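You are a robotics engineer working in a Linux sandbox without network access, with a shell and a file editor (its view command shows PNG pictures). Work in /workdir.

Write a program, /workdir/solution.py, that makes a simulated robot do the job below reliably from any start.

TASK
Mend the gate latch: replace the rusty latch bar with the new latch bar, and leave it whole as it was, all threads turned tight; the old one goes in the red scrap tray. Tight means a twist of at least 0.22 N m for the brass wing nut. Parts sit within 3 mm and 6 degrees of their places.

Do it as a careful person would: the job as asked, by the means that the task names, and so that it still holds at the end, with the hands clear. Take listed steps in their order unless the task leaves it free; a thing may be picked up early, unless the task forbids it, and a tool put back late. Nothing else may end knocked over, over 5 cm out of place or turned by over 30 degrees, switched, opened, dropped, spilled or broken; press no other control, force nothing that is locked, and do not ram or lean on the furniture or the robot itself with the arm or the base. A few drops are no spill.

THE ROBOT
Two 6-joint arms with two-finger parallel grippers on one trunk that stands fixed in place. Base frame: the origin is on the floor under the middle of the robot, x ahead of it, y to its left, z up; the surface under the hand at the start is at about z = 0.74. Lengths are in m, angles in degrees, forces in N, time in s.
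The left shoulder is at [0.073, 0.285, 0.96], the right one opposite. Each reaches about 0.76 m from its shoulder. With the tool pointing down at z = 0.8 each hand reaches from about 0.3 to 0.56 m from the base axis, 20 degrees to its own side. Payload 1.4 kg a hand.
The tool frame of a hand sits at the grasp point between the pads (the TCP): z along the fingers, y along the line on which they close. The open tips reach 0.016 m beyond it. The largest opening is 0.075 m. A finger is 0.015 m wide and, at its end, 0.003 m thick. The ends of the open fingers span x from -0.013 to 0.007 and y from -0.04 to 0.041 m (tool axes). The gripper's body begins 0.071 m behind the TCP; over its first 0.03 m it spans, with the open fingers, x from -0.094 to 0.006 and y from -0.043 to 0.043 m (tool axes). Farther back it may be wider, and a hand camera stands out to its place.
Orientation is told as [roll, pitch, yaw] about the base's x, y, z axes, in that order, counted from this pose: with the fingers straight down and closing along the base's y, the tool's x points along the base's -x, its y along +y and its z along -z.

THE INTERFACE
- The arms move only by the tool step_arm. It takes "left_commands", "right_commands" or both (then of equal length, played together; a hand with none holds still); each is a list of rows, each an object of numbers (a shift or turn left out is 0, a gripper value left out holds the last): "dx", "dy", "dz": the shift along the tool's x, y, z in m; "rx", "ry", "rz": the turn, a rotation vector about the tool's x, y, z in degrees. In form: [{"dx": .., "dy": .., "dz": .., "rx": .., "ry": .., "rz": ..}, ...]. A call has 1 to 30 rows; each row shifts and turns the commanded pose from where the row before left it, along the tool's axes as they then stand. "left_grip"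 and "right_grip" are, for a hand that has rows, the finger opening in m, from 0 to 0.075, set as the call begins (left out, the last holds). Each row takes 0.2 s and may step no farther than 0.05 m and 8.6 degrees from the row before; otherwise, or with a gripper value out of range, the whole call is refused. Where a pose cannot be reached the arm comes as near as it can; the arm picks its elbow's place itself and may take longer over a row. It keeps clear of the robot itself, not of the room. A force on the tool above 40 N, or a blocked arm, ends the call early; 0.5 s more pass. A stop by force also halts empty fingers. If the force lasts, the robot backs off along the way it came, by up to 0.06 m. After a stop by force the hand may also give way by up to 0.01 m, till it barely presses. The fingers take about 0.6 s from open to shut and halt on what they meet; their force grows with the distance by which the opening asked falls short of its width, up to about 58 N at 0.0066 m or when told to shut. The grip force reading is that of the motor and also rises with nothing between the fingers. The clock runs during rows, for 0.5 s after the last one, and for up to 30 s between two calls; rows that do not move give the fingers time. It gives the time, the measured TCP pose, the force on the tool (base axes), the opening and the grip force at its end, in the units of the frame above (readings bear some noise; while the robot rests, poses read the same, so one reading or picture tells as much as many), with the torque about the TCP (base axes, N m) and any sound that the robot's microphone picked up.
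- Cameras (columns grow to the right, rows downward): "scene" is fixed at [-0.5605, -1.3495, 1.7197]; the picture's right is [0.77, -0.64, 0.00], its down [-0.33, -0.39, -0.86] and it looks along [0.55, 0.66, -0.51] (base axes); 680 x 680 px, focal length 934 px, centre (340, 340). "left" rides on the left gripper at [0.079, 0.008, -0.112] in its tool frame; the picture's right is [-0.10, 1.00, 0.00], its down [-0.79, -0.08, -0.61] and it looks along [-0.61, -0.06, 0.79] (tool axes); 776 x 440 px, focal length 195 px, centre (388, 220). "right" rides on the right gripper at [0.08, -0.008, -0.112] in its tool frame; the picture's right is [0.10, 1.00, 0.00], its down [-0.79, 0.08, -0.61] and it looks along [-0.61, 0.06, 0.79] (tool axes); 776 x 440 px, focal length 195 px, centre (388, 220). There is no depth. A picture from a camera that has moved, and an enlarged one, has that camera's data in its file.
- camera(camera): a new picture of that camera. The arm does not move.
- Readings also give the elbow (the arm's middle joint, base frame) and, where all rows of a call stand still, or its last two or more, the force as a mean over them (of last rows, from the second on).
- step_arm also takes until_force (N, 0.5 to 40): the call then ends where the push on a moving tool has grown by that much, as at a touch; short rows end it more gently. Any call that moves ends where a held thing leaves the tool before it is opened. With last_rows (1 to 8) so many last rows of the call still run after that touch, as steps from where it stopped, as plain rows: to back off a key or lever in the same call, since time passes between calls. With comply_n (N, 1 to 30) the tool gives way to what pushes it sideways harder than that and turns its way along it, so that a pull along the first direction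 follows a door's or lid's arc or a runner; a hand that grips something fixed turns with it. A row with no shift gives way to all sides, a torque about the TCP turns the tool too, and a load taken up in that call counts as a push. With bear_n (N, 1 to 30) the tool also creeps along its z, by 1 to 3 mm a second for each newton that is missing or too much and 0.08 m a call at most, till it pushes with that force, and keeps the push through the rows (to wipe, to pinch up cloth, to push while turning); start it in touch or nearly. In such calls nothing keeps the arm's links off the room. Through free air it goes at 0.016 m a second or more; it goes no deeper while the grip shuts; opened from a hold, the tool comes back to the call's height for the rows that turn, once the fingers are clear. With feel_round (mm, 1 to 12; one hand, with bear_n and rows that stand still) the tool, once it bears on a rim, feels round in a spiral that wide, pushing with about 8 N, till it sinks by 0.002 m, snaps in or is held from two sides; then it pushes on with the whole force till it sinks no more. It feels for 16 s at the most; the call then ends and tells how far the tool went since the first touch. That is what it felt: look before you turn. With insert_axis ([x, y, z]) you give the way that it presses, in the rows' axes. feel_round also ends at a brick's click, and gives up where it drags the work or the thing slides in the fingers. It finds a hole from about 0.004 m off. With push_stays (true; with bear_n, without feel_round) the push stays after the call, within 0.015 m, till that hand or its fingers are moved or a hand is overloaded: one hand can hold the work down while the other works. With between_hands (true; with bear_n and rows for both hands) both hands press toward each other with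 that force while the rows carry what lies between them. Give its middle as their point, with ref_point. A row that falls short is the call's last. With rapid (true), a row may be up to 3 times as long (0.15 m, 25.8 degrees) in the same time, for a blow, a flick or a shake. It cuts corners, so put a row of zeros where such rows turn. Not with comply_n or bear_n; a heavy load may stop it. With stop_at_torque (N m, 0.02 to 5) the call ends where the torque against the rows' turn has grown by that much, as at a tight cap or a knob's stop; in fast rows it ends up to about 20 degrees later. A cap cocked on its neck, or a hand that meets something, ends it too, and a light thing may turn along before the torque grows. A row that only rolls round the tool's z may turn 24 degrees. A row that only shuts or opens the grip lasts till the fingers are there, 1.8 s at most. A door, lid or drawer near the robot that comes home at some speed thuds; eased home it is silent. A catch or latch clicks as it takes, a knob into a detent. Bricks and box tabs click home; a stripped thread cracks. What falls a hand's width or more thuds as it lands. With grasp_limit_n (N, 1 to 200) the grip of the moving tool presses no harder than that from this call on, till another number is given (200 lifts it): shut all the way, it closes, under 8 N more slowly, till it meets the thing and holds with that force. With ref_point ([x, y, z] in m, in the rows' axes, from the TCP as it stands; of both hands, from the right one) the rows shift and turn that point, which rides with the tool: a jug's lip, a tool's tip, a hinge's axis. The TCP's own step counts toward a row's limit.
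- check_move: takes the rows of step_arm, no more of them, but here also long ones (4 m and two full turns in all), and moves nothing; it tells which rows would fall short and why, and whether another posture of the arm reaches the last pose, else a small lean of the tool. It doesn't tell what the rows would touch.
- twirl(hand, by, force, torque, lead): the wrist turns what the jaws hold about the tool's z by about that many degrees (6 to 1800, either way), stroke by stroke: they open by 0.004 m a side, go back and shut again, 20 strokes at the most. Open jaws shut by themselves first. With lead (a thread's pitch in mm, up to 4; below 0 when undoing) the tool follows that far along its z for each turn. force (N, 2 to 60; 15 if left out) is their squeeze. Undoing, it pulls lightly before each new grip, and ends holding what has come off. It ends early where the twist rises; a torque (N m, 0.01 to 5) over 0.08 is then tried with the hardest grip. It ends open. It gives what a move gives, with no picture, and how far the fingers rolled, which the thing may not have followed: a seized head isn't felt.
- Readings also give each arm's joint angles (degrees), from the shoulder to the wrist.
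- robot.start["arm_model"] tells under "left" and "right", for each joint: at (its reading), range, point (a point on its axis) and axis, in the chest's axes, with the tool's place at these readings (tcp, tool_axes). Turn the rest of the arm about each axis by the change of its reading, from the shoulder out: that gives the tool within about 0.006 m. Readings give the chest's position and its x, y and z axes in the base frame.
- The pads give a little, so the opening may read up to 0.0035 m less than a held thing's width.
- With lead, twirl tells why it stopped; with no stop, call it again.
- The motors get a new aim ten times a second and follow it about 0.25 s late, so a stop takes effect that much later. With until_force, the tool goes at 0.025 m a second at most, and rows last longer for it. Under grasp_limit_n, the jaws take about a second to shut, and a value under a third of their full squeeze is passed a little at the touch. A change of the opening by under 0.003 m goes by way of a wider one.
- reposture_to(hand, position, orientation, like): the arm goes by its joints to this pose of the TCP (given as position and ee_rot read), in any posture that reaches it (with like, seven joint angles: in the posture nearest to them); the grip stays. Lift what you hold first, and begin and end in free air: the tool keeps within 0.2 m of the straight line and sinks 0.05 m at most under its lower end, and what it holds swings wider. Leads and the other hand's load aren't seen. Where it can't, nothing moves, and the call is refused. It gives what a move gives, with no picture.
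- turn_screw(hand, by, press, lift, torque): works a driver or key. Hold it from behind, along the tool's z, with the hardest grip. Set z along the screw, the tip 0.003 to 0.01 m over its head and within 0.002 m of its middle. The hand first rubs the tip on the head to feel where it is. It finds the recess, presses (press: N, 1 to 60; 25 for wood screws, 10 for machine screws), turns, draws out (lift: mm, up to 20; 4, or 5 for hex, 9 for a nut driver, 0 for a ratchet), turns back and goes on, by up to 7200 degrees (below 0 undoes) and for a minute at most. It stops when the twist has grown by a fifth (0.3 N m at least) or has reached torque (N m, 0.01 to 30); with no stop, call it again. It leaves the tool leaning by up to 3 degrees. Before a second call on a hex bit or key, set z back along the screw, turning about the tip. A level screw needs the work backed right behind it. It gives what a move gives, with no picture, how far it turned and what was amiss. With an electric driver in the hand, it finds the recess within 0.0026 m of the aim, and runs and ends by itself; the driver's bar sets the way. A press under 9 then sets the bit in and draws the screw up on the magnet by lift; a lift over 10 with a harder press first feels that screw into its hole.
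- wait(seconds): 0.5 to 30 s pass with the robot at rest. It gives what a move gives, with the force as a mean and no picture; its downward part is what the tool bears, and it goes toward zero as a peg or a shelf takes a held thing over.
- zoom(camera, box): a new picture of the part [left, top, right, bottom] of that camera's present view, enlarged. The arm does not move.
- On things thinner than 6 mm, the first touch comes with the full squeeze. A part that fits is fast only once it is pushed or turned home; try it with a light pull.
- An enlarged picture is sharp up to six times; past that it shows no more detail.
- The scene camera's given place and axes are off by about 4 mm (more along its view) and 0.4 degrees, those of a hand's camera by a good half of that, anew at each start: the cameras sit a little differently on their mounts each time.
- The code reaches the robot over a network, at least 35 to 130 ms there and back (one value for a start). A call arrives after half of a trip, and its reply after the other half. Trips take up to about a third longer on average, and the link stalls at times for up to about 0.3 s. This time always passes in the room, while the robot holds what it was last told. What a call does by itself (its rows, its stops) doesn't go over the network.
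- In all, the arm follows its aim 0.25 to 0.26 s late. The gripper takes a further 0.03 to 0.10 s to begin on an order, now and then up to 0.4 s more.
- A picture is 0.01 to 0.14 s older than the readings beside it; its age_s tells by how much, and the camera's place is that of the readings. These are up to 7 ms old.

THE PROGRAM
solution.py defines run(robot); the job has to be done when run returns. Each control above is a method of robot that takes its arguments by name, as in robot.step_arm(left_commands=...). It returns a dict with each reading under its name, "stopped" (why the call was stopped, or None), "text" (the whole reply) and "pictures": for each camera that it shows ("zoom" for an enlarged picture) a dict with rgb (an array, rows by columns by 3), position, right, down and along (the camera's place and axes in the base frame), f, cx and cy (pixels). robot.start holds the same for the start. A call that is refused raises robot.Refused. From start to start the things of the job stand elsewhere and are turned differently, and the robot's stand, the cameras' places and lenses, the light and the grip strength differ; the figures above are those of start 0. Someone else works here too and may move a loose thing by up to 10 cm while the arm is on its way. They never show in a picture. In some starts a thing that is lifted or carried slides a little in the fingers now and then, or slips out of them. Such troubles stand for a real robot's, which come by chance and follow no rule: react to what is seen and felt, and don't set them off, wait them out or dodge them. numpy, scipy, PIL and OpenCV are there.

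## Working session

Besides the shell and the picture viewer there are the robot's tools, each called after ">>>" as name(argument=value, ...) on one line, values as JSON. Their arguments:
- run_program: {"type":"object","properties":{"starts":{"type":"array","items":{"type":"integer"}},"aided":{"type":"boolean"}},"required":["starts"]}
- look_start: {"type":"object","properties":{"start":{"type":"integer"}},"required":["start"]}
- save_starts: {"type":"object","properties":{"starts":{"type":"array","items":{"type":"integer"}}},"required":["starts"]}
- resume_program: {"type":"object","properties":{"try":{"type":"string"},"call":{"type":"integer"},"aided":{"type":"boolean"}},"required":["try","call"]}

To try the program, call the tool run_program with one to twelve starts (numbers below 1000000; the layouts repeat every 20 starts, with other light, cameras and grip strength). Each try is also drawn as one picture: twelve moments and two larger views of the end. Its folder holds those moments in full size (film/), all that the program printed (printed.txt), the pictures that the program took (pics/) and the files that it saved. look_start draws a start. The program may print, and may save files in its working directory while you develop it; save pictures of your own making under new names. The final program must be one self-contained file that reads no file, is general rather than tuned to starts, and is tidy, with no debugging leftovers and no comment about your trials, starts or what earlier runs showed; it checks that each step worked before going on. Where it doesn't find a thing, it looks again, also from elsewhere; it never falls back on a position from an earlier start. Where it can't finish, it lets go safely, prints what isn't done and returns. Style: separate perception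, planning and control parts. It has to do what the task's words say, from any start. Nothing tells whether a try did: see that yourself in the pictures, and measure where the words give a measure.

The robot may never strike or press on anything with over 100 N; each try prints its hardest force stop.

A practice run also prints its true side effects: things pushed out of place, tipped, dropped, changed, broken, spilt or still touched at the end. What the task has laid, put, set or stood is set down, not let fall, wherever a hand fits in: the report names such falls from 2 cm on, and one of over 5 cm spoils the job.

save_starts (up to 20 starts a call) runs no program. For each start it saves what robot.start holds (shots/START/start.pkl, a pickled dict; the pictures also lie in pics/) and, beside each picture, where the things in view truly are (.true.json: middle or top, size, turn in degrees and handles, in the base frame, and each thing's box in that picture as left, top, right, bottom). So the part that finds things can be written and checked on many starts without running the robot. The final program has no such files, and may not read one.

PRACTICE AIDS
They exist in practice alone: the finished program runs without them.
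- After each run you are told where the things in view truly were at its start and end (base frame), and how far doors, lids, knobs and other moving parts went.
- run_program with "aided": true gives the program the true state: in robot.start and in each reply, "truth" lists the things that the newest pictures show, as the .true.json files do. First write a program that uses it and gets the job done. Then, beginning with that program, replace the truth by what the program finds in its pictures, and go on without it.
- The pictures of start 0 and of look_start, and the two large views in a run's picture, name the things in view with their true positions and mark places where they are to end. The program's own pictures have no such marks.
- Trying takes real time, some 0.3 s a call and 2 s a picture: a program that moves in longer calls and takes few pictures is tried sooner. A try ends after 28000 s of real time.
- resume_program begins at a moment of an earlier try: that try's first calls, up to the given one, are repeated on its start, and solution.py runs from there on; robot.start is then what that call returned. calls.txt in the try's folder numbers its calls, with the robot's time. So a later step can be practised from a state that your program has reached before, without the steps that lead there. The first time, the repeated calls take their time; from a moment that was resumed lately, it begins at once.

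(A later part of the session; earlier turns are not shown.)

```bash
cd /workdir; cat src/g_arm.py src/h_job.py
```

```text
# ======================================================================================
# Control
# ======================================================================================


class Arm:
    """One arm, driven in true poses: it makes up for its readings' errors and its friction."""

    FRICTION = np.array([0.2, 0.6, 0.38, 0.22, 0.17, 0.22]) * DEG
    STIFFNESS = np.array([80.0, 80.0, 80.0, 10.0, 10.0, 10.0])
    PLAY = 0.15 * DEG
    ROW = ("dx", "dy", "dz", "rx", "ry", "rz")

    def __init__(self, robot, side, calibration):
        self.robot, self.side, self.calibration = robot, side, calibration
        start = robot.start
        chest = frame(orthonormal(np.transpose(start["chest axes"])), start["chest position"])
        self.kinematics = Kinematics(start["arm_model"][side], chest)
        self._read(start)
        self.given_mount = inverse(self.read_pose) @ View(start["pictures"][side]).read_pose
        self.commanded = self.read_pose
        self.play, self.drive, self.sag = np.zeros(6), np.zeros(6), np.zeros(6)
        self.aim, self.thrust = self.pose, 0.0
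        self.held, self.in_hand, self.width = None, None, 0.0
        calibration.anchor(self)

    def _read(self, reply):
        def reading(name):
            return np.array(reply[f"{self.side}_{name}"], float)

        self.read_pose = hand_pose(reading("position"), reading("ee_rot"))
        listed = reading("joint angles")[Kinematics.JOINTS] * DEG
        self.joints, _ = self.kinematics.solve(self.read_pose, listed)
        self.opening = float(reading("opening"))
        self.force, self.torque = reading("wrist_force"), reading("ft_torque")

    @property
    def true_joints(self):
        return self.joints + self.calibration.joint_error(self.side, self.joints, self.play)

    @property
    def pose(self):
        return self.calibration.stand(self.side) @ self.kinematics.chain(self.true_joints)[0]

    @property
    def hold(self):
        """The grasp in which the held part now is."""
        return Grasp(inverse(self.in_hand), self.width)

    @property
    def lag(self):
        """How far the hand is above its aim."""
        return self.pose[2, 3] - self.aim[2, 3]

    def solve(self, poses, joints=None):
        """True joint angles for true poses, and whether these are reached."""
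        return self.kinematics.solve(inverse(self.calibration.stand(self.side)) @ poses, joints)

    def take_on(self, part):
        self.held, self.in_hand, self.width = part, inverse(self.pose) @ part.pose, self.opening

    def give_up(self):
        self.held, self.in_hand = None, None

    def _to_readings(self, true_joints, play):
        rough = true_joints - self.calibration.joint_error(self.side, true_joints, play)
        return true_joints - self.calibration.joint_error(self.side, rough, play)

    def _lead(self, joints):
        """How far the joints' aims have to lie beyond them, for friction, thrust and load."""
        force = self.thrust, 0.0, self.held.kind.weight if self.held else 0.0
        bending = self.kinematics.forward(joints)[1][:, :3] @ force / self.STIFFNESS
        return self.sag + bending + self.FRICTION * self.drive

    def _send(self, poses, grip=None):
        """Play commanded poses as one call."""
        rows, commanded = [], self.commanded
        for pose in poses:
            step = to_vector(inverse(commanded) @ pose)
            rows.append(np.r_[step[:3].round(4), (step[3:] / DEG).round(2)])
            commanded = commanded @ from_vector(rows[-1] * [1, 1, 1, DEG, DEG, DEG])
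        call = {f"{self.side}_commands": [dict(zip(self.ROW, row.tolist())) for row in rows]}
        if np.any(np.linalg.norm(np.reshape(rows, (-1, 2, 3)), axis=2) > (0.049, 8.5)):
            call["rapid"] = True
        if grip is not None:
            call[f"{self.side}_grip"] = float(grip)
        try:
            before, reply = self.joints, self.robot.step_arm(**call)
        except self.robot.Refused as refusal:
            self.aim = self.pose
            raise Trouble(f"the {self.side} arm refused to move: {refusal}") from refusal
        self._read(reply)
        self.commanded = commanded
        self.play = np.clip(self.play + (self.joints - before) / self.PLAY, -1, 1)
        if self.held:
            self.held.pose = self.pose @ self.in_hand
        short = reply["stopped"] or "out of reach" in reply["text"]
        if short:
            lead = 0.0 if reply["stopped"] else self._lead(self.joints)
            self.commanded, self.aim = self.kinematics.chain(self.joints + lead)[0], self.pose
        if self.held and (self.opening < 0.3 * self.width or "left the tool" in reply["text"]):
            name, self.aim = self.held.name, self.pose
            self.give_up()
            raise Trouble(f"the {name} has slipped out of the fingers")
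        if short:
            raise Trouble(f"the {self.side} arm fell short: {reply['stopped'] or 'out of reach'}")

    def follow(self, poses, grip=None):
        """Run through true poses, one a row."""
        path, reached = self.solve(np.array([self.aim] + poses))
        if not reached.all():
            raise Trouble(f"the {self.side} arm cannot reach that far")
        play, commands = self.play, []
        for step, joints in zip(np.diff(path, axis=0), path[1:]):
            play = np.clip(play + step / self.PLAY, -1, 1)
            self.drive = np.clip(self.drive + step / self.PLAY, -1, 1)
            commands.append(self._to_readings(joints, play) + self._lead(joints))
        self.aim, commanded = poses[-1], self.kinematics.chain(np.array(commands))[0]
        for first in range(0, len(commanded), 30):
            self._send(commanded[first:first + 30], grip)
        if len(poses) > 3:
            self.play = play

    def move(self, goals, grip=None, stride=0.03, swing=7.0):
        """Go along straight lines through free air, and learn how the joints sag."""
        self.follow(interpolate([self.aim] + goals, stride, swing), grip)
        aims, _ = self.kinematics.solve(self.commanded, self.joints)
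        self.sag += 0.15 * np.clip(aims - self.joints - self._lead(self.joints), -DEG, DEG)

    def settle(self, goal, tolerance, points=((0.0, 0.0, 0.0),), tries=5):
        """Nudge the joints against their friction till some points of the tool are at goal."""
        def miss():
            gaps = (apply(goal, points) - apply(self.pose, points)) * [1, 1, 0.6]
            return np.linalg.norm(gaps, axis=1).max()

        target, _ = self.solve(goal, self.true_joints)
        self.aim, urge, last = goal, np.zeros(6), np.zeros(6)
        for _ in range(tries):
            if miss() < tolerance:
                break
            error = np.clip(target - self.true_joints, -2 * DEG, 2 * DEG)
            urge = np.clip(urge + 0.6 * error * (last != 0), -DEG, DEG)
            self.drive, last = np.tanh(error / self.PLAY), error
            aims = self.joints + error + urge + self._lead(self.joints)
            self._send([self.kinematics.chain(aims)[0]])
        return miss()

    def shove(self, distance, most=20):
        """Push what the hand grips ahead, no harder than it takes and with so many N at most."""
        start, moved = self.pose, 0.0
        try:
            while moved < distance and self.thrust < most:
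                self.follow([shift(moved + 3 * MM) @ start])
                before, moved = moved, self.pose[0, 3] - start[0, 3]
                self.thrust += np.clip(1 - (moved - before) / (2.5 * MM), -2, 1)
        finally:
            self.thrust = 0.0
        self.follow([shift(moved) @ start])

    def grip(self, opening):
        self._send([self.commanded], opening)
class Worker:
    """Looking, taking and putting, with one arm at a time."""

    WIDE_OPEN = 0.075
    RUB = np.r_[circle(1.0 * MM, count=8), np.zeros((1, 2))]

    def __init__(self, robot):
        self.scene = Scene(robot)
        self.arms = {side: Arm(robot, side, self.scene.calibration) for side in Calibration.SIDES}
        self.planner = Planner(self.scene, self.arms)
        self.resting = set()
        self.lost = {self.scene.board}

    def travel(self, arm, goal, grip=None):
        """Bring a hand to a pose by a free way, after the other has made room."""
        for other in self.arms.values():
            if other is not arm:
                self.rest(other)
        self.resting.discard(arm)
        self.planner.active = arm
        self._go(arm, goal, grip)

    def rest(self, arm):
        if arm not in self.resting:
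            self._go(arm, Planner.RESTS[arm.side])
            self.resting.add(arm)

    def _go(self, arm, goal, grip=None):
        change, way = difference(goal, arm.aim), []
        if grip and grip < arm.opening - 3 * MM:
            arm.grip(grip)
        if np.linalg.norm(change[:2]) > 0.012 or np.linalg.norm(change[3:]) > 8 * DEG:
            opening = grip or arm.opening
            way, _ = self.planner.route(arm, arm.aim, goal, opening, arm.held, arm.in_hand)
        if arm.held:
            arm.move(way + [goal], stride=0.015, swing=6)
        else:
            arm.move(way + [goal], grip, stride=0.035, swing=12)

    def look(self, arm, wide=False):
        """A picture, by which the arm is corrected if it is over the board."""
        scene = self.scene
        view = scene.picture(arm, wide)
        offset = np.abs(apply(inverse(scene.board.pose), arm.pose[:3, 3])[:2])
        if np.all(offset < (0.2, 0.13)) and not scene.align(arm, view):
            if np.all(offset < (0.15, 0.055)):
                self.lost.add(scene.board)
                raise Trouble("the latch board is not where it was")
        return view

    def overlook(self, point, arms=None, yaw=0.0, height=0.9):
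        arm, pose = self.planner.vantage(point, arms, yaw, height)
        self.travel(arm, pose, self.WIDE_OPEN)
        return arm

    def find_board(self):
        """Look from high up for the board, and for the leaflet that stands behind it."""
        scene, arm = self.scene, self.arms["right"]
        for lookout in [None] * (scene.board.pose is None) + Planner.LOOKOUTS:
            if lookout is not None:
                self.travel(arm, lookout, self.WIDE_OPEN)
            view = scene.picture(arm, wide=True)
            glimpsed = scene.board not in self.lost or scene.glimpse_board(view)
            if glimpsed and scene.align(arm, view):
                self.lost.discard(scene.board)
                if scene.sight_leaflet(view) > 1:
                    break
        if scene.board in self.lost:
            raise Trouble("the latch board is nowhere to be seen")

    def find(self, thing):
        """Search for a thing where it was, from several sides, and then all over the table."""
        scene, best = self.scene, 0.0
        if thing is scene.board:
            return self.find_board()
        near = [] if thing.pose is None else [(thing.middle, yaw) for yaw in (0, 70, -70)]
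        anywhere = [(scene.board.middle + (x, y, 0), 0)
                    for x in (0, 0.12, -0.1) for y in (0, -0.3, 0.27, -0.15, 0.14)]
        for count, (point, yaw) in enumerate(near + anywhere, 1):
            arm = self.overlook(point, yaw=yaw)
            for wide in (False, True):
                view, least = self.look(arm, wide), max(best, Scene.LIKELY)
                best = max(best, scene.seek(view, thing, shift(*point), 0.15 + 0.15 * wide, least))
                if best > Scene.SURE or (best and wide and count >= len(near)):
                    return self.lost.discard(thing)
        raise Trouble(f"the {thing.name} is nowhere to be seen")

    def hover(self, arm, part, grasp, opening):
        """Go over a part and measure it. Tells whether it lies much as it was thought to."""
        thought = part.pose
        self.travel(arm, raised(thought @ grasp.pose, Planner.HOVER), opening)
        if not self.scene.measure(self.look(arm), part):
            raise Trouble(f"the {part.name} is not where it was")
        return apart(thought, part.pose, part.kind.solid.extremes) < 3 * part.kind.coarseness * MM

    def close_in(self, arm, part, grasp):
        """Lower the open fingers round a part that has just been measured, and shut them."""
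        goal = part.pose @ grasp.pose
        arm.move([raised(goal, 22 * MM), goal], stride=0.008)
        if arm.lag > 5 * MM or not self.scene.measure(self.look(arm), part, spread(1.5, 1, 1, 2)):
            raise Trouble(f"the {part.name} is not between the fingers")
        arm.settle(part.pose @ grasp.pose, 1.0 * MM, tries=3)
        self.shut(arm, part, grasp)

    def shut(self, arm, part, grasp):
        arm.grip(0.0)
        if not max(1 * MM, grasp.width - 4.5 * MM) < arm.opening < grasp.width + 2.5 * MM:
            raise Trouble(f"the fingers have not got the {part.name}")

    def grab(self, part, targets, arms=None, grasps=None):
        """Grip a part so that it can go to one of the targets(part), and return the plan.

        Where no one grasp serves well, the part is first moved to a better place."""
        def onward():
            return self.planner.transfer(part, targets(part), arms, grasps)

        for _ in range(5):
            plan = direct = onward()
            if not direct or (part.toppled and direct.cost > 8):
                relays = self.planner.relay_spots(part, onward)
                plan = cheapest(filter(None, [direct, self.planner.transfer(part, relays)]))
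            if not plan:
                raise Trouble(f"no arm has room to take the {part.name}")
            if self.hover(plan.arm, part, plan.grasp, plan.grasp.opening):
                self.close_in(plan.arm, part, plan.grasp)
                plan.arm.take_on(part)
                if plan is direct:
                    return plan
                self.lift(plan.arm)
                self.put(plan.arm, relays)
        raise Trouble(f"the {part.name} does not stay put")

    def lift(self, arm):
        """Raise the held part, straight off the studs if it is among them."""
        part, start = arm.held, arm.aim
        lowest = part.outline[:, 2].min() - TABLE
        top = raised(start, 12 * MM + max(0.0, STUD_TOP - lowest) * (lowest > WOOD + 5 * MM))
        for goal in interpolate([start, top], 0.02):
            arm.follow(interpolate([arm.aim, goal], 0.005))
            if arm.lag < -(8 + part.kind.weight) * MM:
                with contextlib.suppress(Trouble):
                    self.check_hold(arm)
                    if not self.scene.on_stud(part):
                        continue
                arm.follow(interpolate([arm.aim, start], 0.005))
                raise Trouble(f"the {part.name} is caught")
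        self.check_hold(arm)

    def check_hold(self, arm):
        """Measure how the held part sits in the fingers, unless it is only being set upright."""
        if arm.hold.sidelong:
            return
        if not self.scene.measure_held(self.look(arm), arm):
            raise Trouble(f"the {arm.held.name} has shifted in the fingers")
        arm.in_hand = inverse(arm.pose) @ arm.held.pose

    def bring(self, arm, targets, height):
        """Carry the held part to so high over the best of some targets, and return that."""
        plan = self.planner.transfer(arm.held, targets, [arm], [arm.hold])
        if not plan:
            raise Trouble(f"there is no room to put the {arm.held.name} down")
        self.travel(arm, raised(plan.target @ arm.hold.pose, height))
        return plan.target

    def press_down(self, arm, goal, farthest=16):
        """Lower the hand to goal, and on till what it holds bears on something."""
        for depth in np.arange(3, farthest, 2) * MM:
            arm.follow(interpolate([arm.aim, raised(goal, -depth)], 0.003))
            if arm.lag > 2.2 * MM:
                return
        raise Trouble(f"the {arm.held.name} has not touched down")

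    def let_go(self, arm, opening=None):
        """Open the fingers where they are and draw them up."""
        arm.give_up()
        arm.follow([arm.pose])
        arm.grip(opening or min(self.WIDE_OPEN, arm.opening + 12 * MM))
        arm.move([raised(arm.aim, np.clip(0.9 - arm.aim[2, 3], 0, Planner.HOVER))], stride=0.01)

    def put(self, arm, targets):
        """Set the held part down at the best of some targets, and see how it lies."""
        part, target = arm.held, self.bring(arm, targets, 12 * MM)
        with contextlib.suppress(Trouble):
            self.check_hold(arm)
        self.press_down(arm, target @ arm.hold.pose)
        self.let_go(arm)
        view = self.look(arm)
        if not (self.scene.measure(view, part) or self.scene.seek(view, part, shift(*part.middle), 0.05)):
            raise Trouble(f"the {part.name} does not lie where it was put")

    def move_part(self, part, targets):
        arm = self.grab(part, targets).arm
        self.lift(arm)
        self.put(arm, targets(part))

    def over_seat(self, arm, height, yaw=0.0, aside=(0.0, 0.0)):
        """The tool's pose that has the held part so high over its seat."""
        return self.scene.seat(arm.held) @ planar(*aside, height, yaw) @ arm.hold.pose

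    def need_room(self, arm, poses):
        if self.planner.room(arm, poses, arm.opening, arm.held).min() < -0.2:
            raise Trouble(f"the {arm.held.name} sits too far askew in the fingers")

    def work_down(self, arm, height, slack, yaw=0.0):
        """Lower the held part along its studs till it is within slack of a height over its seat.

        Where it sticks, it is rubbed round toward the studs' axes. Tells whether it got there."""
        part, scene = arm.held, self.scene
        holes, aside = np.array(part.kind.holes) * MM, np.zeros(2)
        way = interpolate([arm.aim, self.over_seat(arm, height, yaw)], 1.5 * MM)
        for _ in range(6):
            self.need_room(arm, [raised(way[-1], slack)])
            arm.follow(way)
            self.check_hold(arm)
            seen = apply(scene.from_seat(part), holes)
            if scene.on_stud(part) and seen[:, 2].max() < height + slack:
                return True
            aside = np.clip(aside - 0.8 * seen[:, :2].mean(axis=0), -4 * MM, 4 * MM)
            way = [self.over_seat(arm, height, yaw, aside + step) for step in self.RUB]
        return False

    def thread_on(self, arm, sink, yaw=0.0):
        """Bring the held part's holes onto their studs, and so far below the tops of these."""
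        part = arm.held
        mouth, holes = STUD_TOP - part.seat[2, 3], np.array(part.kind.holes) * MM
        self.need_room(arm, [self.over_seat(arm, mouth + 10 * MM, yaw)])
        self.travel(arm, self.over_seat(arm, mouth + 10 * MM, yaw))
        for _ in range(3):
            self.check_hold(arm)
            way = [self.over_seat(arm, mouth + height * MM, yaw) for height in (4, 2)]
            self.need_room(arm, way)
            arm.move(way, stride=0.004)
            self.check_hold(arm)
            arm.settle(self.over_seat(arm, mouth + MM, yaw), 0.5 * MM, apply(arm.in_hand, holes))
            if self.work_down(arm, mouth - 5.5 * MM, 5.5 * MM - sink, yaw):
                return
            arm.move([raised(arm.aim, 15 * MM)], stride=0.004)
        raise Trouble(f"the {part.name} does not go onto its stud")

    def recover(self):
        """Set down whatever a hand still holds, let go and back off."""
        for arm in set(self.arms.values()) - self.resting:
            with contextlib.suppress(Trouble):
                if arm.held and not self.scene.on_stud(arm.held):
                    spots = self.planner.free_spots(arm.held)
                    if arm.held is self.scene.rusty_bar:
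                        spots += self.planner.tray_spots(arm.held)
                    self.put(arm, spots)
                    continue
            with contextlib.suppress(Trouble):
                if arm.held:
                    self.press_down(arm, arm.aim, farthest=200)
            with contextlib.suppress(Trouble):
                self.let_go(arm)
```

```bash
cd /workdir; cat src/i_job.py; cat dev.py exp5.py
```

```text
class NutWorker(Worker):
    """Undoing and tightening wing nuts, stroke by stroke."""

    FREE_HEIGHT = TABLE + STUD_TOP - 3 * MM
    TWIST = 0.38
    TWIST_AT_A_SLIP = 0.27
    TWIST_PER_DEGREE = 0.021
    MOST_TURNS = 10

    def __init__(self, robot):
        super().__init__(robot)
        self.tight = set()

    def plan_turning(self, nut):
        plan = self.planner.turning(nut)
        if not plan:
            raise Trouble(f"no arm has room to turn the {nut.name}")
        return plan

    def regrip(self, nut, plan, undoing):
        """The grasp on a nut that leaves the longest stroke, and the hand's yaw for it."""
        wings = yaw_of(self.scene.from_seat(nut))
        if undoing:
            yaw = plan.low + (wings + 90 - plan.low) % plan.period
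        else:
            yaw = plan.high - (plan.high - wings - 90) % plan.period
        return nut_grasp(yaw - wings, plan.lean), yaw

    def swing(self, nut, plan, yaws, heights, grip=None):
        """Turn the hand round a nut's stud between two yaws and two heights over the seat."""
        steps = np.linspace(*np.transpose([yaws, heights]), int(abs(yaws[1] - yaws[0]) / 15) + 2)
        plan.arm.follow([raised(self.scene.seat(nut), height) @ nut_grasp(yaw, plan.lean).pose
                         for yaw, height in steps[1:]], grip)

    def stroke(self, nut, plan, start, end, press=0.0):
        """Turn the gripped nut along its thread."""
        rise, height = PITCH * (end - start) / 360, self.scene.from_seat(nut)[2, 3] - press
        width = plan.arm.opening
        self.swing(nut, plan, (start, end), (height, height + rise))
        nut.pose = nut.pose @ planar(0, 0, rise, end - start)
        if abs(plan.arm.opening - width) > 2 * MM:
            raise Trouble(f"the fingers have slipped off the {nut.name}")

    def centre_on_stud(self, nut, height):
        nut.pose = self.scene.seat(nut) @ planar(0, 0, height, yaw_of(self.scene.from_seat(nut)))

    def measure_on_stud(self, arm, nut):
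        """Measure a nut on its stud and return its height over the seat."""
        scene, view = self.scene, self.look(arm)
        expected = scene.from_seat(nut)[2, 3]
        if not scene.measure(view, nut, spread(0.7, 1, 1.5, 8)):
            raise Trouble(f"the {nut.name} is not as it was left")
        self.centre_on_stud(nut, (expected + scene.from_seat(nut)[2, 3]) / 2)
        return scene.from_seat(nut)[2, 3]

    def grip_on_stud(self, nut, plan, undoing):
        """Come down on a nut that is on its stud and grip it. Returns the hand's yaw."""
        grasp, yaw = self.regrip(nut, plan, undoing)
        before = yaw_of(nut.pose)
        if not self.hover(plan.arm, nut, grasp, Planner.ROUND_THE_WINGS):
            raise Trouble(f"the {nut.name} has moved")
        self.close_in(plan.arm, nut, grasp)
        self.centre_on_stud(nut, self.scene.from_seat(nut)[2, 3])
        return yaw + wrap(yaw_of(nut.pose) - before)

    def grip_anew(self, nut, plan, yaw, undoing):
        """Open, swing back and grip the nut again. Returns the hand's yaw."""
        arm, height = plan.arm, self.scene.from_seat(nut)[2, 3]
        self.swing(nut, plan, (yaw, yaw), (height, height), Planner.ROUND_THE_WINGS)
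        grasp, start = self.regrip(nut, plan, undoing)
        self.swing(nut, plan, (yaw, start), (height, height))
        before = yaw_of(nut.pose)
        self.measure_on_stud(arm, nut)
        change = wrap(yaw_of(nut.pose) - before)
        if abs(change) > 2:
            arm.move([nut.pose @ grasp.pose])
        arm.settle(nut.pose @ grasp.pose, 1.5 * MM, tries=2)
        self.shut(arm, nut, grasp)
        return start + change

    def comes_off(self, arm, nut):
        """Pull lightly on a gripped nut near the top of its stud. If it follows, keep it."""
        aim, before, resting = arm.aim, arm.pose[2, 3], nut.pose
        arm.take_on(nut)
        arm.follow([raised(aim, before - aim[2, 3] + lift * MM) for lift in (2.5, 5)])
        if arm.pose[2, 3] - before > 2.8 * MM:
            return True
        arm.follow([aim])
        arm.give_up()
        nut.pose = resting
        return False

    def unscrew(self, nut):
        """Undo a nut and lay it aside."""
        plan = self.plan_turning(nut)
        arm, yaw = plan.arm, self.grip_on_stud(nut, plan, undoing=True)
        self.tight.discard(nut)
        for _ in range(self.MOST_TURNS * 360 // plan.period):
            self.stroke(nut, plan, yaw, plan.high)
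            if nut.pose[2, 3] > self.FREE_HEIGHT and self.comes_off(arm, nut):
                self.lift(arm)
                return self.put(arm, self.planner.free_spots(nut))
            yaw = self.grip_anew(nut, plan, plan.high, undoing=True)
        raise Trouble(f"the {nut.name} does not come off")

    def fetch(self, nut, plan):
        """Pick a nut up in a grasp that serves for turning it."""
        def on_its_stud(_):
            return [(self.scene.seat(nut) @ planar(0, 0, 12 * MM, plan.high - yaw), 0.0) for yaw in yaws]

        yaws = range(0, 360, 90)
        self.grab(nut, on_its_stud, [plan.arm], [nut_grasp(yaw, plan.lean) for yaw in yaws])
        self.lift(plan.arm)

    def start_thread(self, nut, plan):
        """Turn the held nut onto its stud, pressing lightly, till it holds against a pull."""
        arm, scene, span = plan.arm, self.scene, plan.high - plan.low - 4
        for _ in range(3):
            yaw = plan.low + span - hand_angles(arm.hold.pose)[2]
            self.thread_on(arm, 0.5 * MM, yaw)
            height = scene.from_seat(nut)[2, 3]
            way = [self.over_seat(arm, height - 3 * MM - PITCH * angle / 360, yaw - angle)
                   for angle in np.linspace(0, span, int(span / 8) + 2)]
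            self.need_room(arm, way)
            arm.follow(way)
            if not self.comes_off(arm, nut):
                return self.centre_on_stud(nut, height - PITCH * span / 360)
        raise Trouble(f"the {nut.name} does not catch its thread")

    def turn_home(self, nut, plan, yaw, drags):
        """One stroke, in short steps once the nut is nearly down. Tells whether it got tight.

        drags collects what the wrist reads while the nut runs free."""
        twists = [0.26]
        while yaw > plan.low + 1:
            free_run = (self.scene.from_seat(nut)[2, 3] - 1.4 * MM) / PITCH * 360
            angle = max(free_run, (self.TWIST + 0.08 - max(twists[-1], 0.0)) / self.TWIST_PER_DEGREE)
            start, yaw = yaw, max(plan.low, yaw - angle)
            self.stroke(nut, plan, start, yaw, press=1 * MM)
            if free_run > 270:
                drags.append(plan.arm.torque[2])
                continue
            twists.append(plan.arm.torque[2] - max(0.05, np.median(drags)))
            if twists[-1] > self.TWIST or min(twists[-3:]) > self.TWIST_AT_A_SLIP:
                return True
        return False

    def screw_tight(self, nut):
        """Put a nut on and turn it till the twist is well over what counts as tight."""
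        plan, drags = self.plan_turning(nut), [0.1]
        arm, yaw = plan.arm, None
        if self.scene.on_stud(nut):
            yaw = self.grip_on_stud(nut, plan, undoing=False)
            self.comes_off(arm, nut)
        else:
            self.fetch(nut, plan)
        if arm.held:
            self.start_thread(nut, plan)
            yaw = self.grip_anew(nut, plan, plan.low, undoing=False)
        for _ in range(self.MOST_TURNS * 360 // plan.period):
            if self.turn_home(nut, plan, yaw, drags):
                self.tight.add(nut)
                self.let_go(arm, Planner.ROUND_THE_WINGS)
                if self.measure_on_stud(arm, nut) > 2 * MM:
                    self.unscrew(nut)
                return
            yaw = self.grip_anew(nut, plan, plan.low, undoing=False)
        raise Trouble(f"the {nut.name} does not get tight")


class Mender(NutWorker):
    """The job: it always does next what the places of the parts show to be missing."""

    ATTEMPTS = 7
    SEARCHES = 3
    SLIDE = 18 * MM
    SURVEY_VIEWS = ((0, 0.92, 1.0), (60, 0.87, 0.6), (-60, 0.87, 0.8), (0, 0.95, 1.0))

    def __init__(self, robot):
        super().__init__(robot)
        self.surveyed, self.room_made, self.unchecked = False, False, set()

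    def survey(self, board):
        """Let each arm learn its errors from several views of the board, and look round."""
        scene = self.scene
        for side, thing, end in (("left", scene.tray, -0.12), ("right", scene.new_bar, 0.1)):
            arm, sightings = self.arms[side], 0
            for yaw, height, share in self.SURVEY_VIEWS:
                self.overlook(apply(board.pose, (end * share, 0, 0)), [arm], yaw, height)
                views = (scene.picture(arm, wide) for wide in (False, True))
                sightings += any(scene.align(arm, view) for view in views)
            if sightings < 3:
                raise Trouble(f"the {side} camera does not make out the latch board")
            view = self.look(arm, wide=True)
            scene.sight_leaflet(view)
            if scene.seek(view, thing, arm.pose, 0.4) < Scene.SURE:
                self.lost.add(thing)
        self.surveyed = True

    def make_room(self, board):
        """Slide the board by the bar's knob a little way from the robot, and find it again."""
        bar, ahead = self.scene.rusty_bar, shift(self.SLIDE)
        arm = self.grab(bar, lambda _: [(ahead @ bar.pose, 0.0)]).arm
        arm.give_up()
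        self.room_made = True
        arm.shove(self.SLIDE)
        self.let_go(arm)
        self.lost |= {board, bar}

    def set_upright(self, part):
        self.move_part(part, self.planner.righting_spots)

    def lay_aside(self, part):
        self.move_part(part, self.planner.free_spots)

    def scrap(self, bar):
        """Lay the bar in the tray, which is looked for before the bar is taken and on arrival."""
        scene, spots = self.scene, self.planner.tray_spots
        self.find(scene.tray)
        if scene.in_tray(bar):
            return
        arm = self.grab(bar, spots).arm
        self.lift(arm)
        self.bring(arm, spots(bar), 45 * MM)
        self.check_hold(arm)
        if not scene.seek(self.look(arm, wide=True), scene.tray, scene.tray.pose, 0.15, 0.6):
            raise Trouble("the scrap tray is not where it was")
        self.bring(arm, spots(bar), 40 * MM)
        self.put(arm, spots(bar))

    def fit(self, part):
        """Lay a part over its studs and down on its seat, or straighten it there."""
        def seats(_):
            return [(scene.seat(part) @ turn(z=yaw), 2.0 * bool(yaw))
                    for yaw in range(0, 360, part.kind.symmetry)]

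        scene, symmetry = self.scene, part.kind.symmetry
        plan = self.grab(part, seats)
        arm, yaw = plan.arm, yaw_of(inverse(scene.seat(part)) @ plan.target)
        part.pose = part.pose @ turn(z=-symmetry * round(yaw / symmetry))
        arm.take_on(part)
        astray = apart(part.pose, scene.seat(part), part.kind.solid.extremes)
        if astray > 0.025 or not scene.on_stud(part):
            self.lift(arm)
            self.thread_on(arm, 3 * MM)
        for height in np.arange(1.5 * MM, max(scene.from_seat(part)[2, 3], 2 * MM), 7 * MM)[::-1]:
            if not self.work_down(arm, height, 3 * MM):
                raise Trouble(f"the {part.name} sticks on its stud")
        self.press_down(arm, self.over_seat(arm, 0.0))
        self.let_go(arm)
        self.unchecked |= {part, scene.new_bar}
        if not scene.measure(self.look(arm), part):
            raise Trouble(f"the {part.name} does not lie where it was put")

    def fasten(self, nut):
        self.screw_tight(nut)
        if self.tight == set(self.scene.nuts):
            self.unchecked = {self.scene.new_bar, self.scene.rosette, self.scene.strap}

    def inspect(self, part):
        """Measure a fitted part again, from more sides if it does not seem to be in its place."""
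        scene, seen = self.scene, False
        self.unchecked.discard(part)
        for yaw in (0, 50, -50):
            view = self.look(self.overlook(part.middle, yaw=yaw, height=0.865))
            seen |= scene.measure(view, part, spread(1.5, 0.4, 0.5, 3), least=0.6)
            if seen and scene.seated(part):
                return
        if not seen:
            raise Trouble(f"the {part.name} is not as it was left")

    def steps(self):
        """What is still to be done, in its order."""
        scene = self.scene
        fittings = [scene.new_bar, scene.rosette, scene.strap]
        yield from ((self.find, thing) for thing in [scene.board, scene.tray] + scene.parts
                    if thing in self.lost)
        if not self.surveyed:
            yield self.survey, scene.board
        scrapped = scene.in_tray(scene.rusty_bar)
        yield from ((self.set_upright, part) for part in scene.parts[scrapped:] if part.toppled)
        if not scrapped:
            if not self.room_made and any(map(self.planner.cramped, scene.nuts)):
                yield self.make_room, scene.board
            for part in scene.nuts + [scene.strap, scene.rosette]:
                if part.kind is NUT and scene.on_stud(part):
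                    yield self.unscrew, part
                if not self.planner.lies_aside(part):
                    yield self.lay_aside, part
            yield self.scrap, scene.rusty_bar
        for part in fittings:
            if not scene.seated(part):
                yield from ((self.unscrew, nut) for nut in scene.nuts_on(part))
                yield self.fit, part
        yield from ((self.inspect, part) for part in fittings if part in self.unchecked)
        yield from ((self.fasten, nut) for nut in scene.nuts if nut not in self.tight)

    def shortcomings(self):
        scene = self.scene
        if not self.surveyed or scene.tray.pose is None or scene.new_bar.pose is None:
            return ["the job is not begun"]
        return (["the rusty bar is not in the scrap tray"] * (not scene.in_tray(scene.rusty_bar))
                + [f"the {part.name} is not in its place" for part in scene.parts[1:]
                   if part in self.lost or not scene.seated(part)]
                + [f"the {nut.name} is not tight" for nut in scene.nuts if nut not in self.tight])

    def attempt(self, action, thing):
        """Do one step. If it fails, free the hands and have its thing looked for again."""
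        try:
            action(thing)
        except Trouble as trouble:
            print(f"Setback: {trouble}.")
            self.planner.mishaps.append((self.planner.active.side, self.planner.active.aim))
            self.recover()
            self.lost.add(thing)

    def mend(self):
        for arm in self.arms.values():
            self.scene.calibrate_mount(arm)
        attempts = collections.Counter()
        while step := next(self.steps(), None):
            action, thing = step
            attempts[step] += 1
            if attempts[step] > (self.SEARCHES if action == self.find else self.ATTEMPTS):
                break
            self.attempt(action, thing)
            if thing not in self.lost:
                attempts[self.find, thing] = 0
        for arm in self.arms.values():
            with contextlib.suppress(Trouble):
                self.rest(arm)
        missing = self.shortcomings()
        print(f"Not done: {'; '.join(missing)}." if missing else "The gate latch is mended.")


def run(robot):
    Mender(robot).mend()
import pickle as _pk, time as _time, traceback as _tb
np.set_printoptions(suppress=True, linewidth=170, precision=1)
U = np.array([1e3] * 3 + [1 / DEG] * 3)
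_local = __import__('os').path.exists('mk.sh')
_out = open('/tmp/trace.txt' if _local else 'trace.txt', 'w')
class Spy:
    me = None
    def __init__(s, robot):
        s.r, s.start, s.Refused, s.log, s.n, s.clock, s.pics = robot, robot.start, robot.Refused, [], 0, 0, 0
        Spy.me = s; s.last = robot.start; s.notes = []; s.snaps = []
    def __getattr__(s, name):
        def call(**kw):
            o = getattr(s.r, name)(**kw); s.n += 1; s.last = o; s.pics += name in ('zoom', 'camera')
            s.clock = o.get('clock', s.clock)
            s.log.append((name, kw, {k: v for k, v in o.items() if k != 'pictures'}))
            if name in ('step_arm', 'twirl', 'wait'):
                ex = [l for l in o['text'].split('\n') if l and not l.startswith(('left_', 'right_', 'chest', 'clock', 'left joints', 'right joints'))]
                if ex: say('!!', ex); s.notes.append(f'[{s.n}] !!' + ex[0][:50])
            return o
        return call
def say(*a):
    s = Spy.me
    print(f'[{s.n} {s.clock:.0f}s]' if s else '', *a, file=_out, flush=True)
def note(*a):
    say(*a)
    if Spy.me: Spy.me.notes.append(f'[{Spy.me.n}] ' + ' '.join(map(str, a)))
def hook(cls, name, after=None, before=None):
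    f = getattr(cls, name)
    def g(*a, **k):
        if before: before(*a, **k)
        r = f(*a, **k)
        if after: after(r, *a, **k)
        return r
    setattr(cls, name, g)
TN = {'rusty bar': 'rusty latch bar', 'new bar': 'new latch bar', 'rosette': 'iron rosette', 'strap': 'guide strap', 'scrap tray': 'red scrap tray', 'leaflet': 'gate latch leaflet', 'latch board': 'latch board'}
def terr(sc, th):
    T = Spy.me.last.get('truth') if Spy.me else None
    if not T or th.pose is None: return ''
    c = th.middle
    ts = [t for t in T if t['name'] == TN.get(th.name, 'brass wing nut') and 'centre' in t]
    if not ts: return ''
    t = min(ts, key=lambda t: np.linalg.norm(c - t['centre']))
    return f"err{(c - t['centre']) * 1e3} yaw{wrap(yaw_of(th.pose) - t.get('yaw', 0), 90):.1f} tilt{t.get('tilt')}"
def rel(sc, th):
    if th.pose is None: return None
    p = sc.from_seat(th) if th.seat is not None else th.pose
    return np.r_[p[:3, 3] * 1e3, tilt_of(p), yaw_of(p)]
_last = []
hook(Scene, '_judge', lambda r, *a, **k: _last.append((round(r.support, 2), r.count)))
def _snap(tag):
    def f(sc, view, th, *a, **k):
        s = Spy.me
        if s: s.snaps.append(dict(tag=tag, n=s.n, pic=s.pics, name=th.name, pose=view.pose, blinds=[b[1] for b in view.blinds], white=view.white, things={t.name: t.pose for t in sc.parts + [sc.board, sc.tray, sc.leaflet]}, args=a, truth=s.last.get('truth')))
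    return f
def _m(tag):
    def f(r, sc, view, th, *a, **k):
        say(' ', tag, th.name, round(r, 2) if tag == 'seek' else r, sorted(_last)[::-1][:3], rel(sc, th), terr(sc, th)); _last.clear()
        if Spy.me and Spy.me.snaps: Spy.me.snaps[-1].update(ok=r, after=th.pose)
    return f
for _n in ('measure', 'seek'): hook(Scene, _n, _m(_n), _snap(_n))
_upd = []
hook(Calibration, 'update', lambda r, c, p, fit, *a, **k: _upd.append(f'{fit.support:.2f}/{fit.count}/{r}'))
def _al(r, sc, arm, view):
    say('  align', arm.side, r, _upd, rel(sc, sc.board), terr(sc, sc.board)); _upd.clear()
hook(Scene, 'align', _al)
hook(Arm, '_send', lambda r, a, poses, grip=None, **k: say('   arm', a.side[0], len(poses), 'at', np.r_[a.pose[:3, 3] * 1e3, hand_angles(a.pose)], 'off', difference(a.pose, a.aim) * U, f'o{a.opening * 1e3:.1f}', 'F', a.force, f'T{a.torque[2]:.2f}'))
for _n in ('recover', 'start_thread', 'grab', 'put', 'thread_on', 'press_down', 'let_go', 'lift', 'bring'):
    hook(Mender, _n, before=lambda s, *a, _n=_n, **k: say('--', _n, *[getattr(x, 'name', getattr(x, 'side', '')) for x in a]))
hook(Mender, 'attempt', before=lambda s, a, t: say('==', a.__name__, t.name))
hook(Mender, 'comes_off', lambda r, *a: say('  comes_off', r))
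hook(Planner, 'turning', lambda r, *a, **k: say('  turning', *((r.arm.side, r.lean, r.period, f'{r.low:.0f} {r.high:.0f} c{r.cost:.1f}') if r else [None])))
hook(Planner, 'transfer', lambda r, s, part, *a, **k: say('  transfer', *((r.arm.side, hand_angles(part.pose @ r.grasp.pose), hand_angles(r.target @ r.grasp.pose), f'c{r.cost:.1f}') if r else [None])))
hook(Trouble, '__init__', before=lambda s, *a: say('TROUBLE', *a))
def go(m):
    m.mend()
def run(robot):
    spy = Spy(robot); t0 = _time.process_time()
    if not _local: _pk.dump(robot.start, open('start.pkl', 'wb'))
    try:
        go(Mender(spy))
    except Exception:
        print(_tb.format_exc()[-700:])
    if not _local:
        _pk.dump(spy.log, open('log.pkl', 'wb')); _pk.dump(spy.snaps, open('snaps.pkl', 'wb'))
    print(' '.join(spy.notes)[-300:]); print(f'calls {spy.n} pics {spy.pics} clock {spy.clock} cpu {_time.process_time() - t0:.0f}')
def settle_part(m, part):
    sc = m.scene; seq = []
    for _ in range(9):
        if sc.board in m.lost: step = m.find, sc.board
        elif part in m.lost: step = m.find, part
        elif part.toppled: step = m.set_upright, part
        elif part.kind is NUT and sc.on_stud(part): step = m.unscrew, part
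        else: return ''.join(seq) + '=OK'
        m.attempt(*step); seq.append(step[0].__name__[0] + (f'{tilt_of(part.pose):.0f}' if part not in m.lost else '!'))
        if seq[-1:] == ['f!']: break
    return ''.join(seq) + '=BAD'
def go(m):
    sc = m.scene; rng = np.random.default_rng(int(abs(m.arms['left'].read_pose[:3, 3].sum()) * 1e5)); res = []
    import io
    with contextlib.redirect_stdout(io.StringIO()):
        for a in m.arms.values(): sc.calibrate_mount(a)
        nut = sc.nuts[0]
        for _ in range(14):
            m.attempt(*next(m.steps()))
            if nut not in m.lost and m.surveyed and m.planner.lies_aside(nut): break
        for i in range(7):
            def carry(part):
                tg = [(raised(s, .015), 4 * rng.random()) for s, _ in m.planner.rolled_spots(part, {62: 0, -62: 0})]
                arm = m.grab(part, lambda _: tg).arm; m.lift(arm); m.bring(arm, tg, rng.uniform(0, .008)); m.let_go(arm)
                raise Trouble('drop')
            m.attempt(carry, nut); m.planner.mishaps.clear()
            res.append(settle_part(m, nut)); say('RESULT', res[-1])
            if 'BAD' in res[-1] or Spy.me.clock > 680: break
    print(*res)
```

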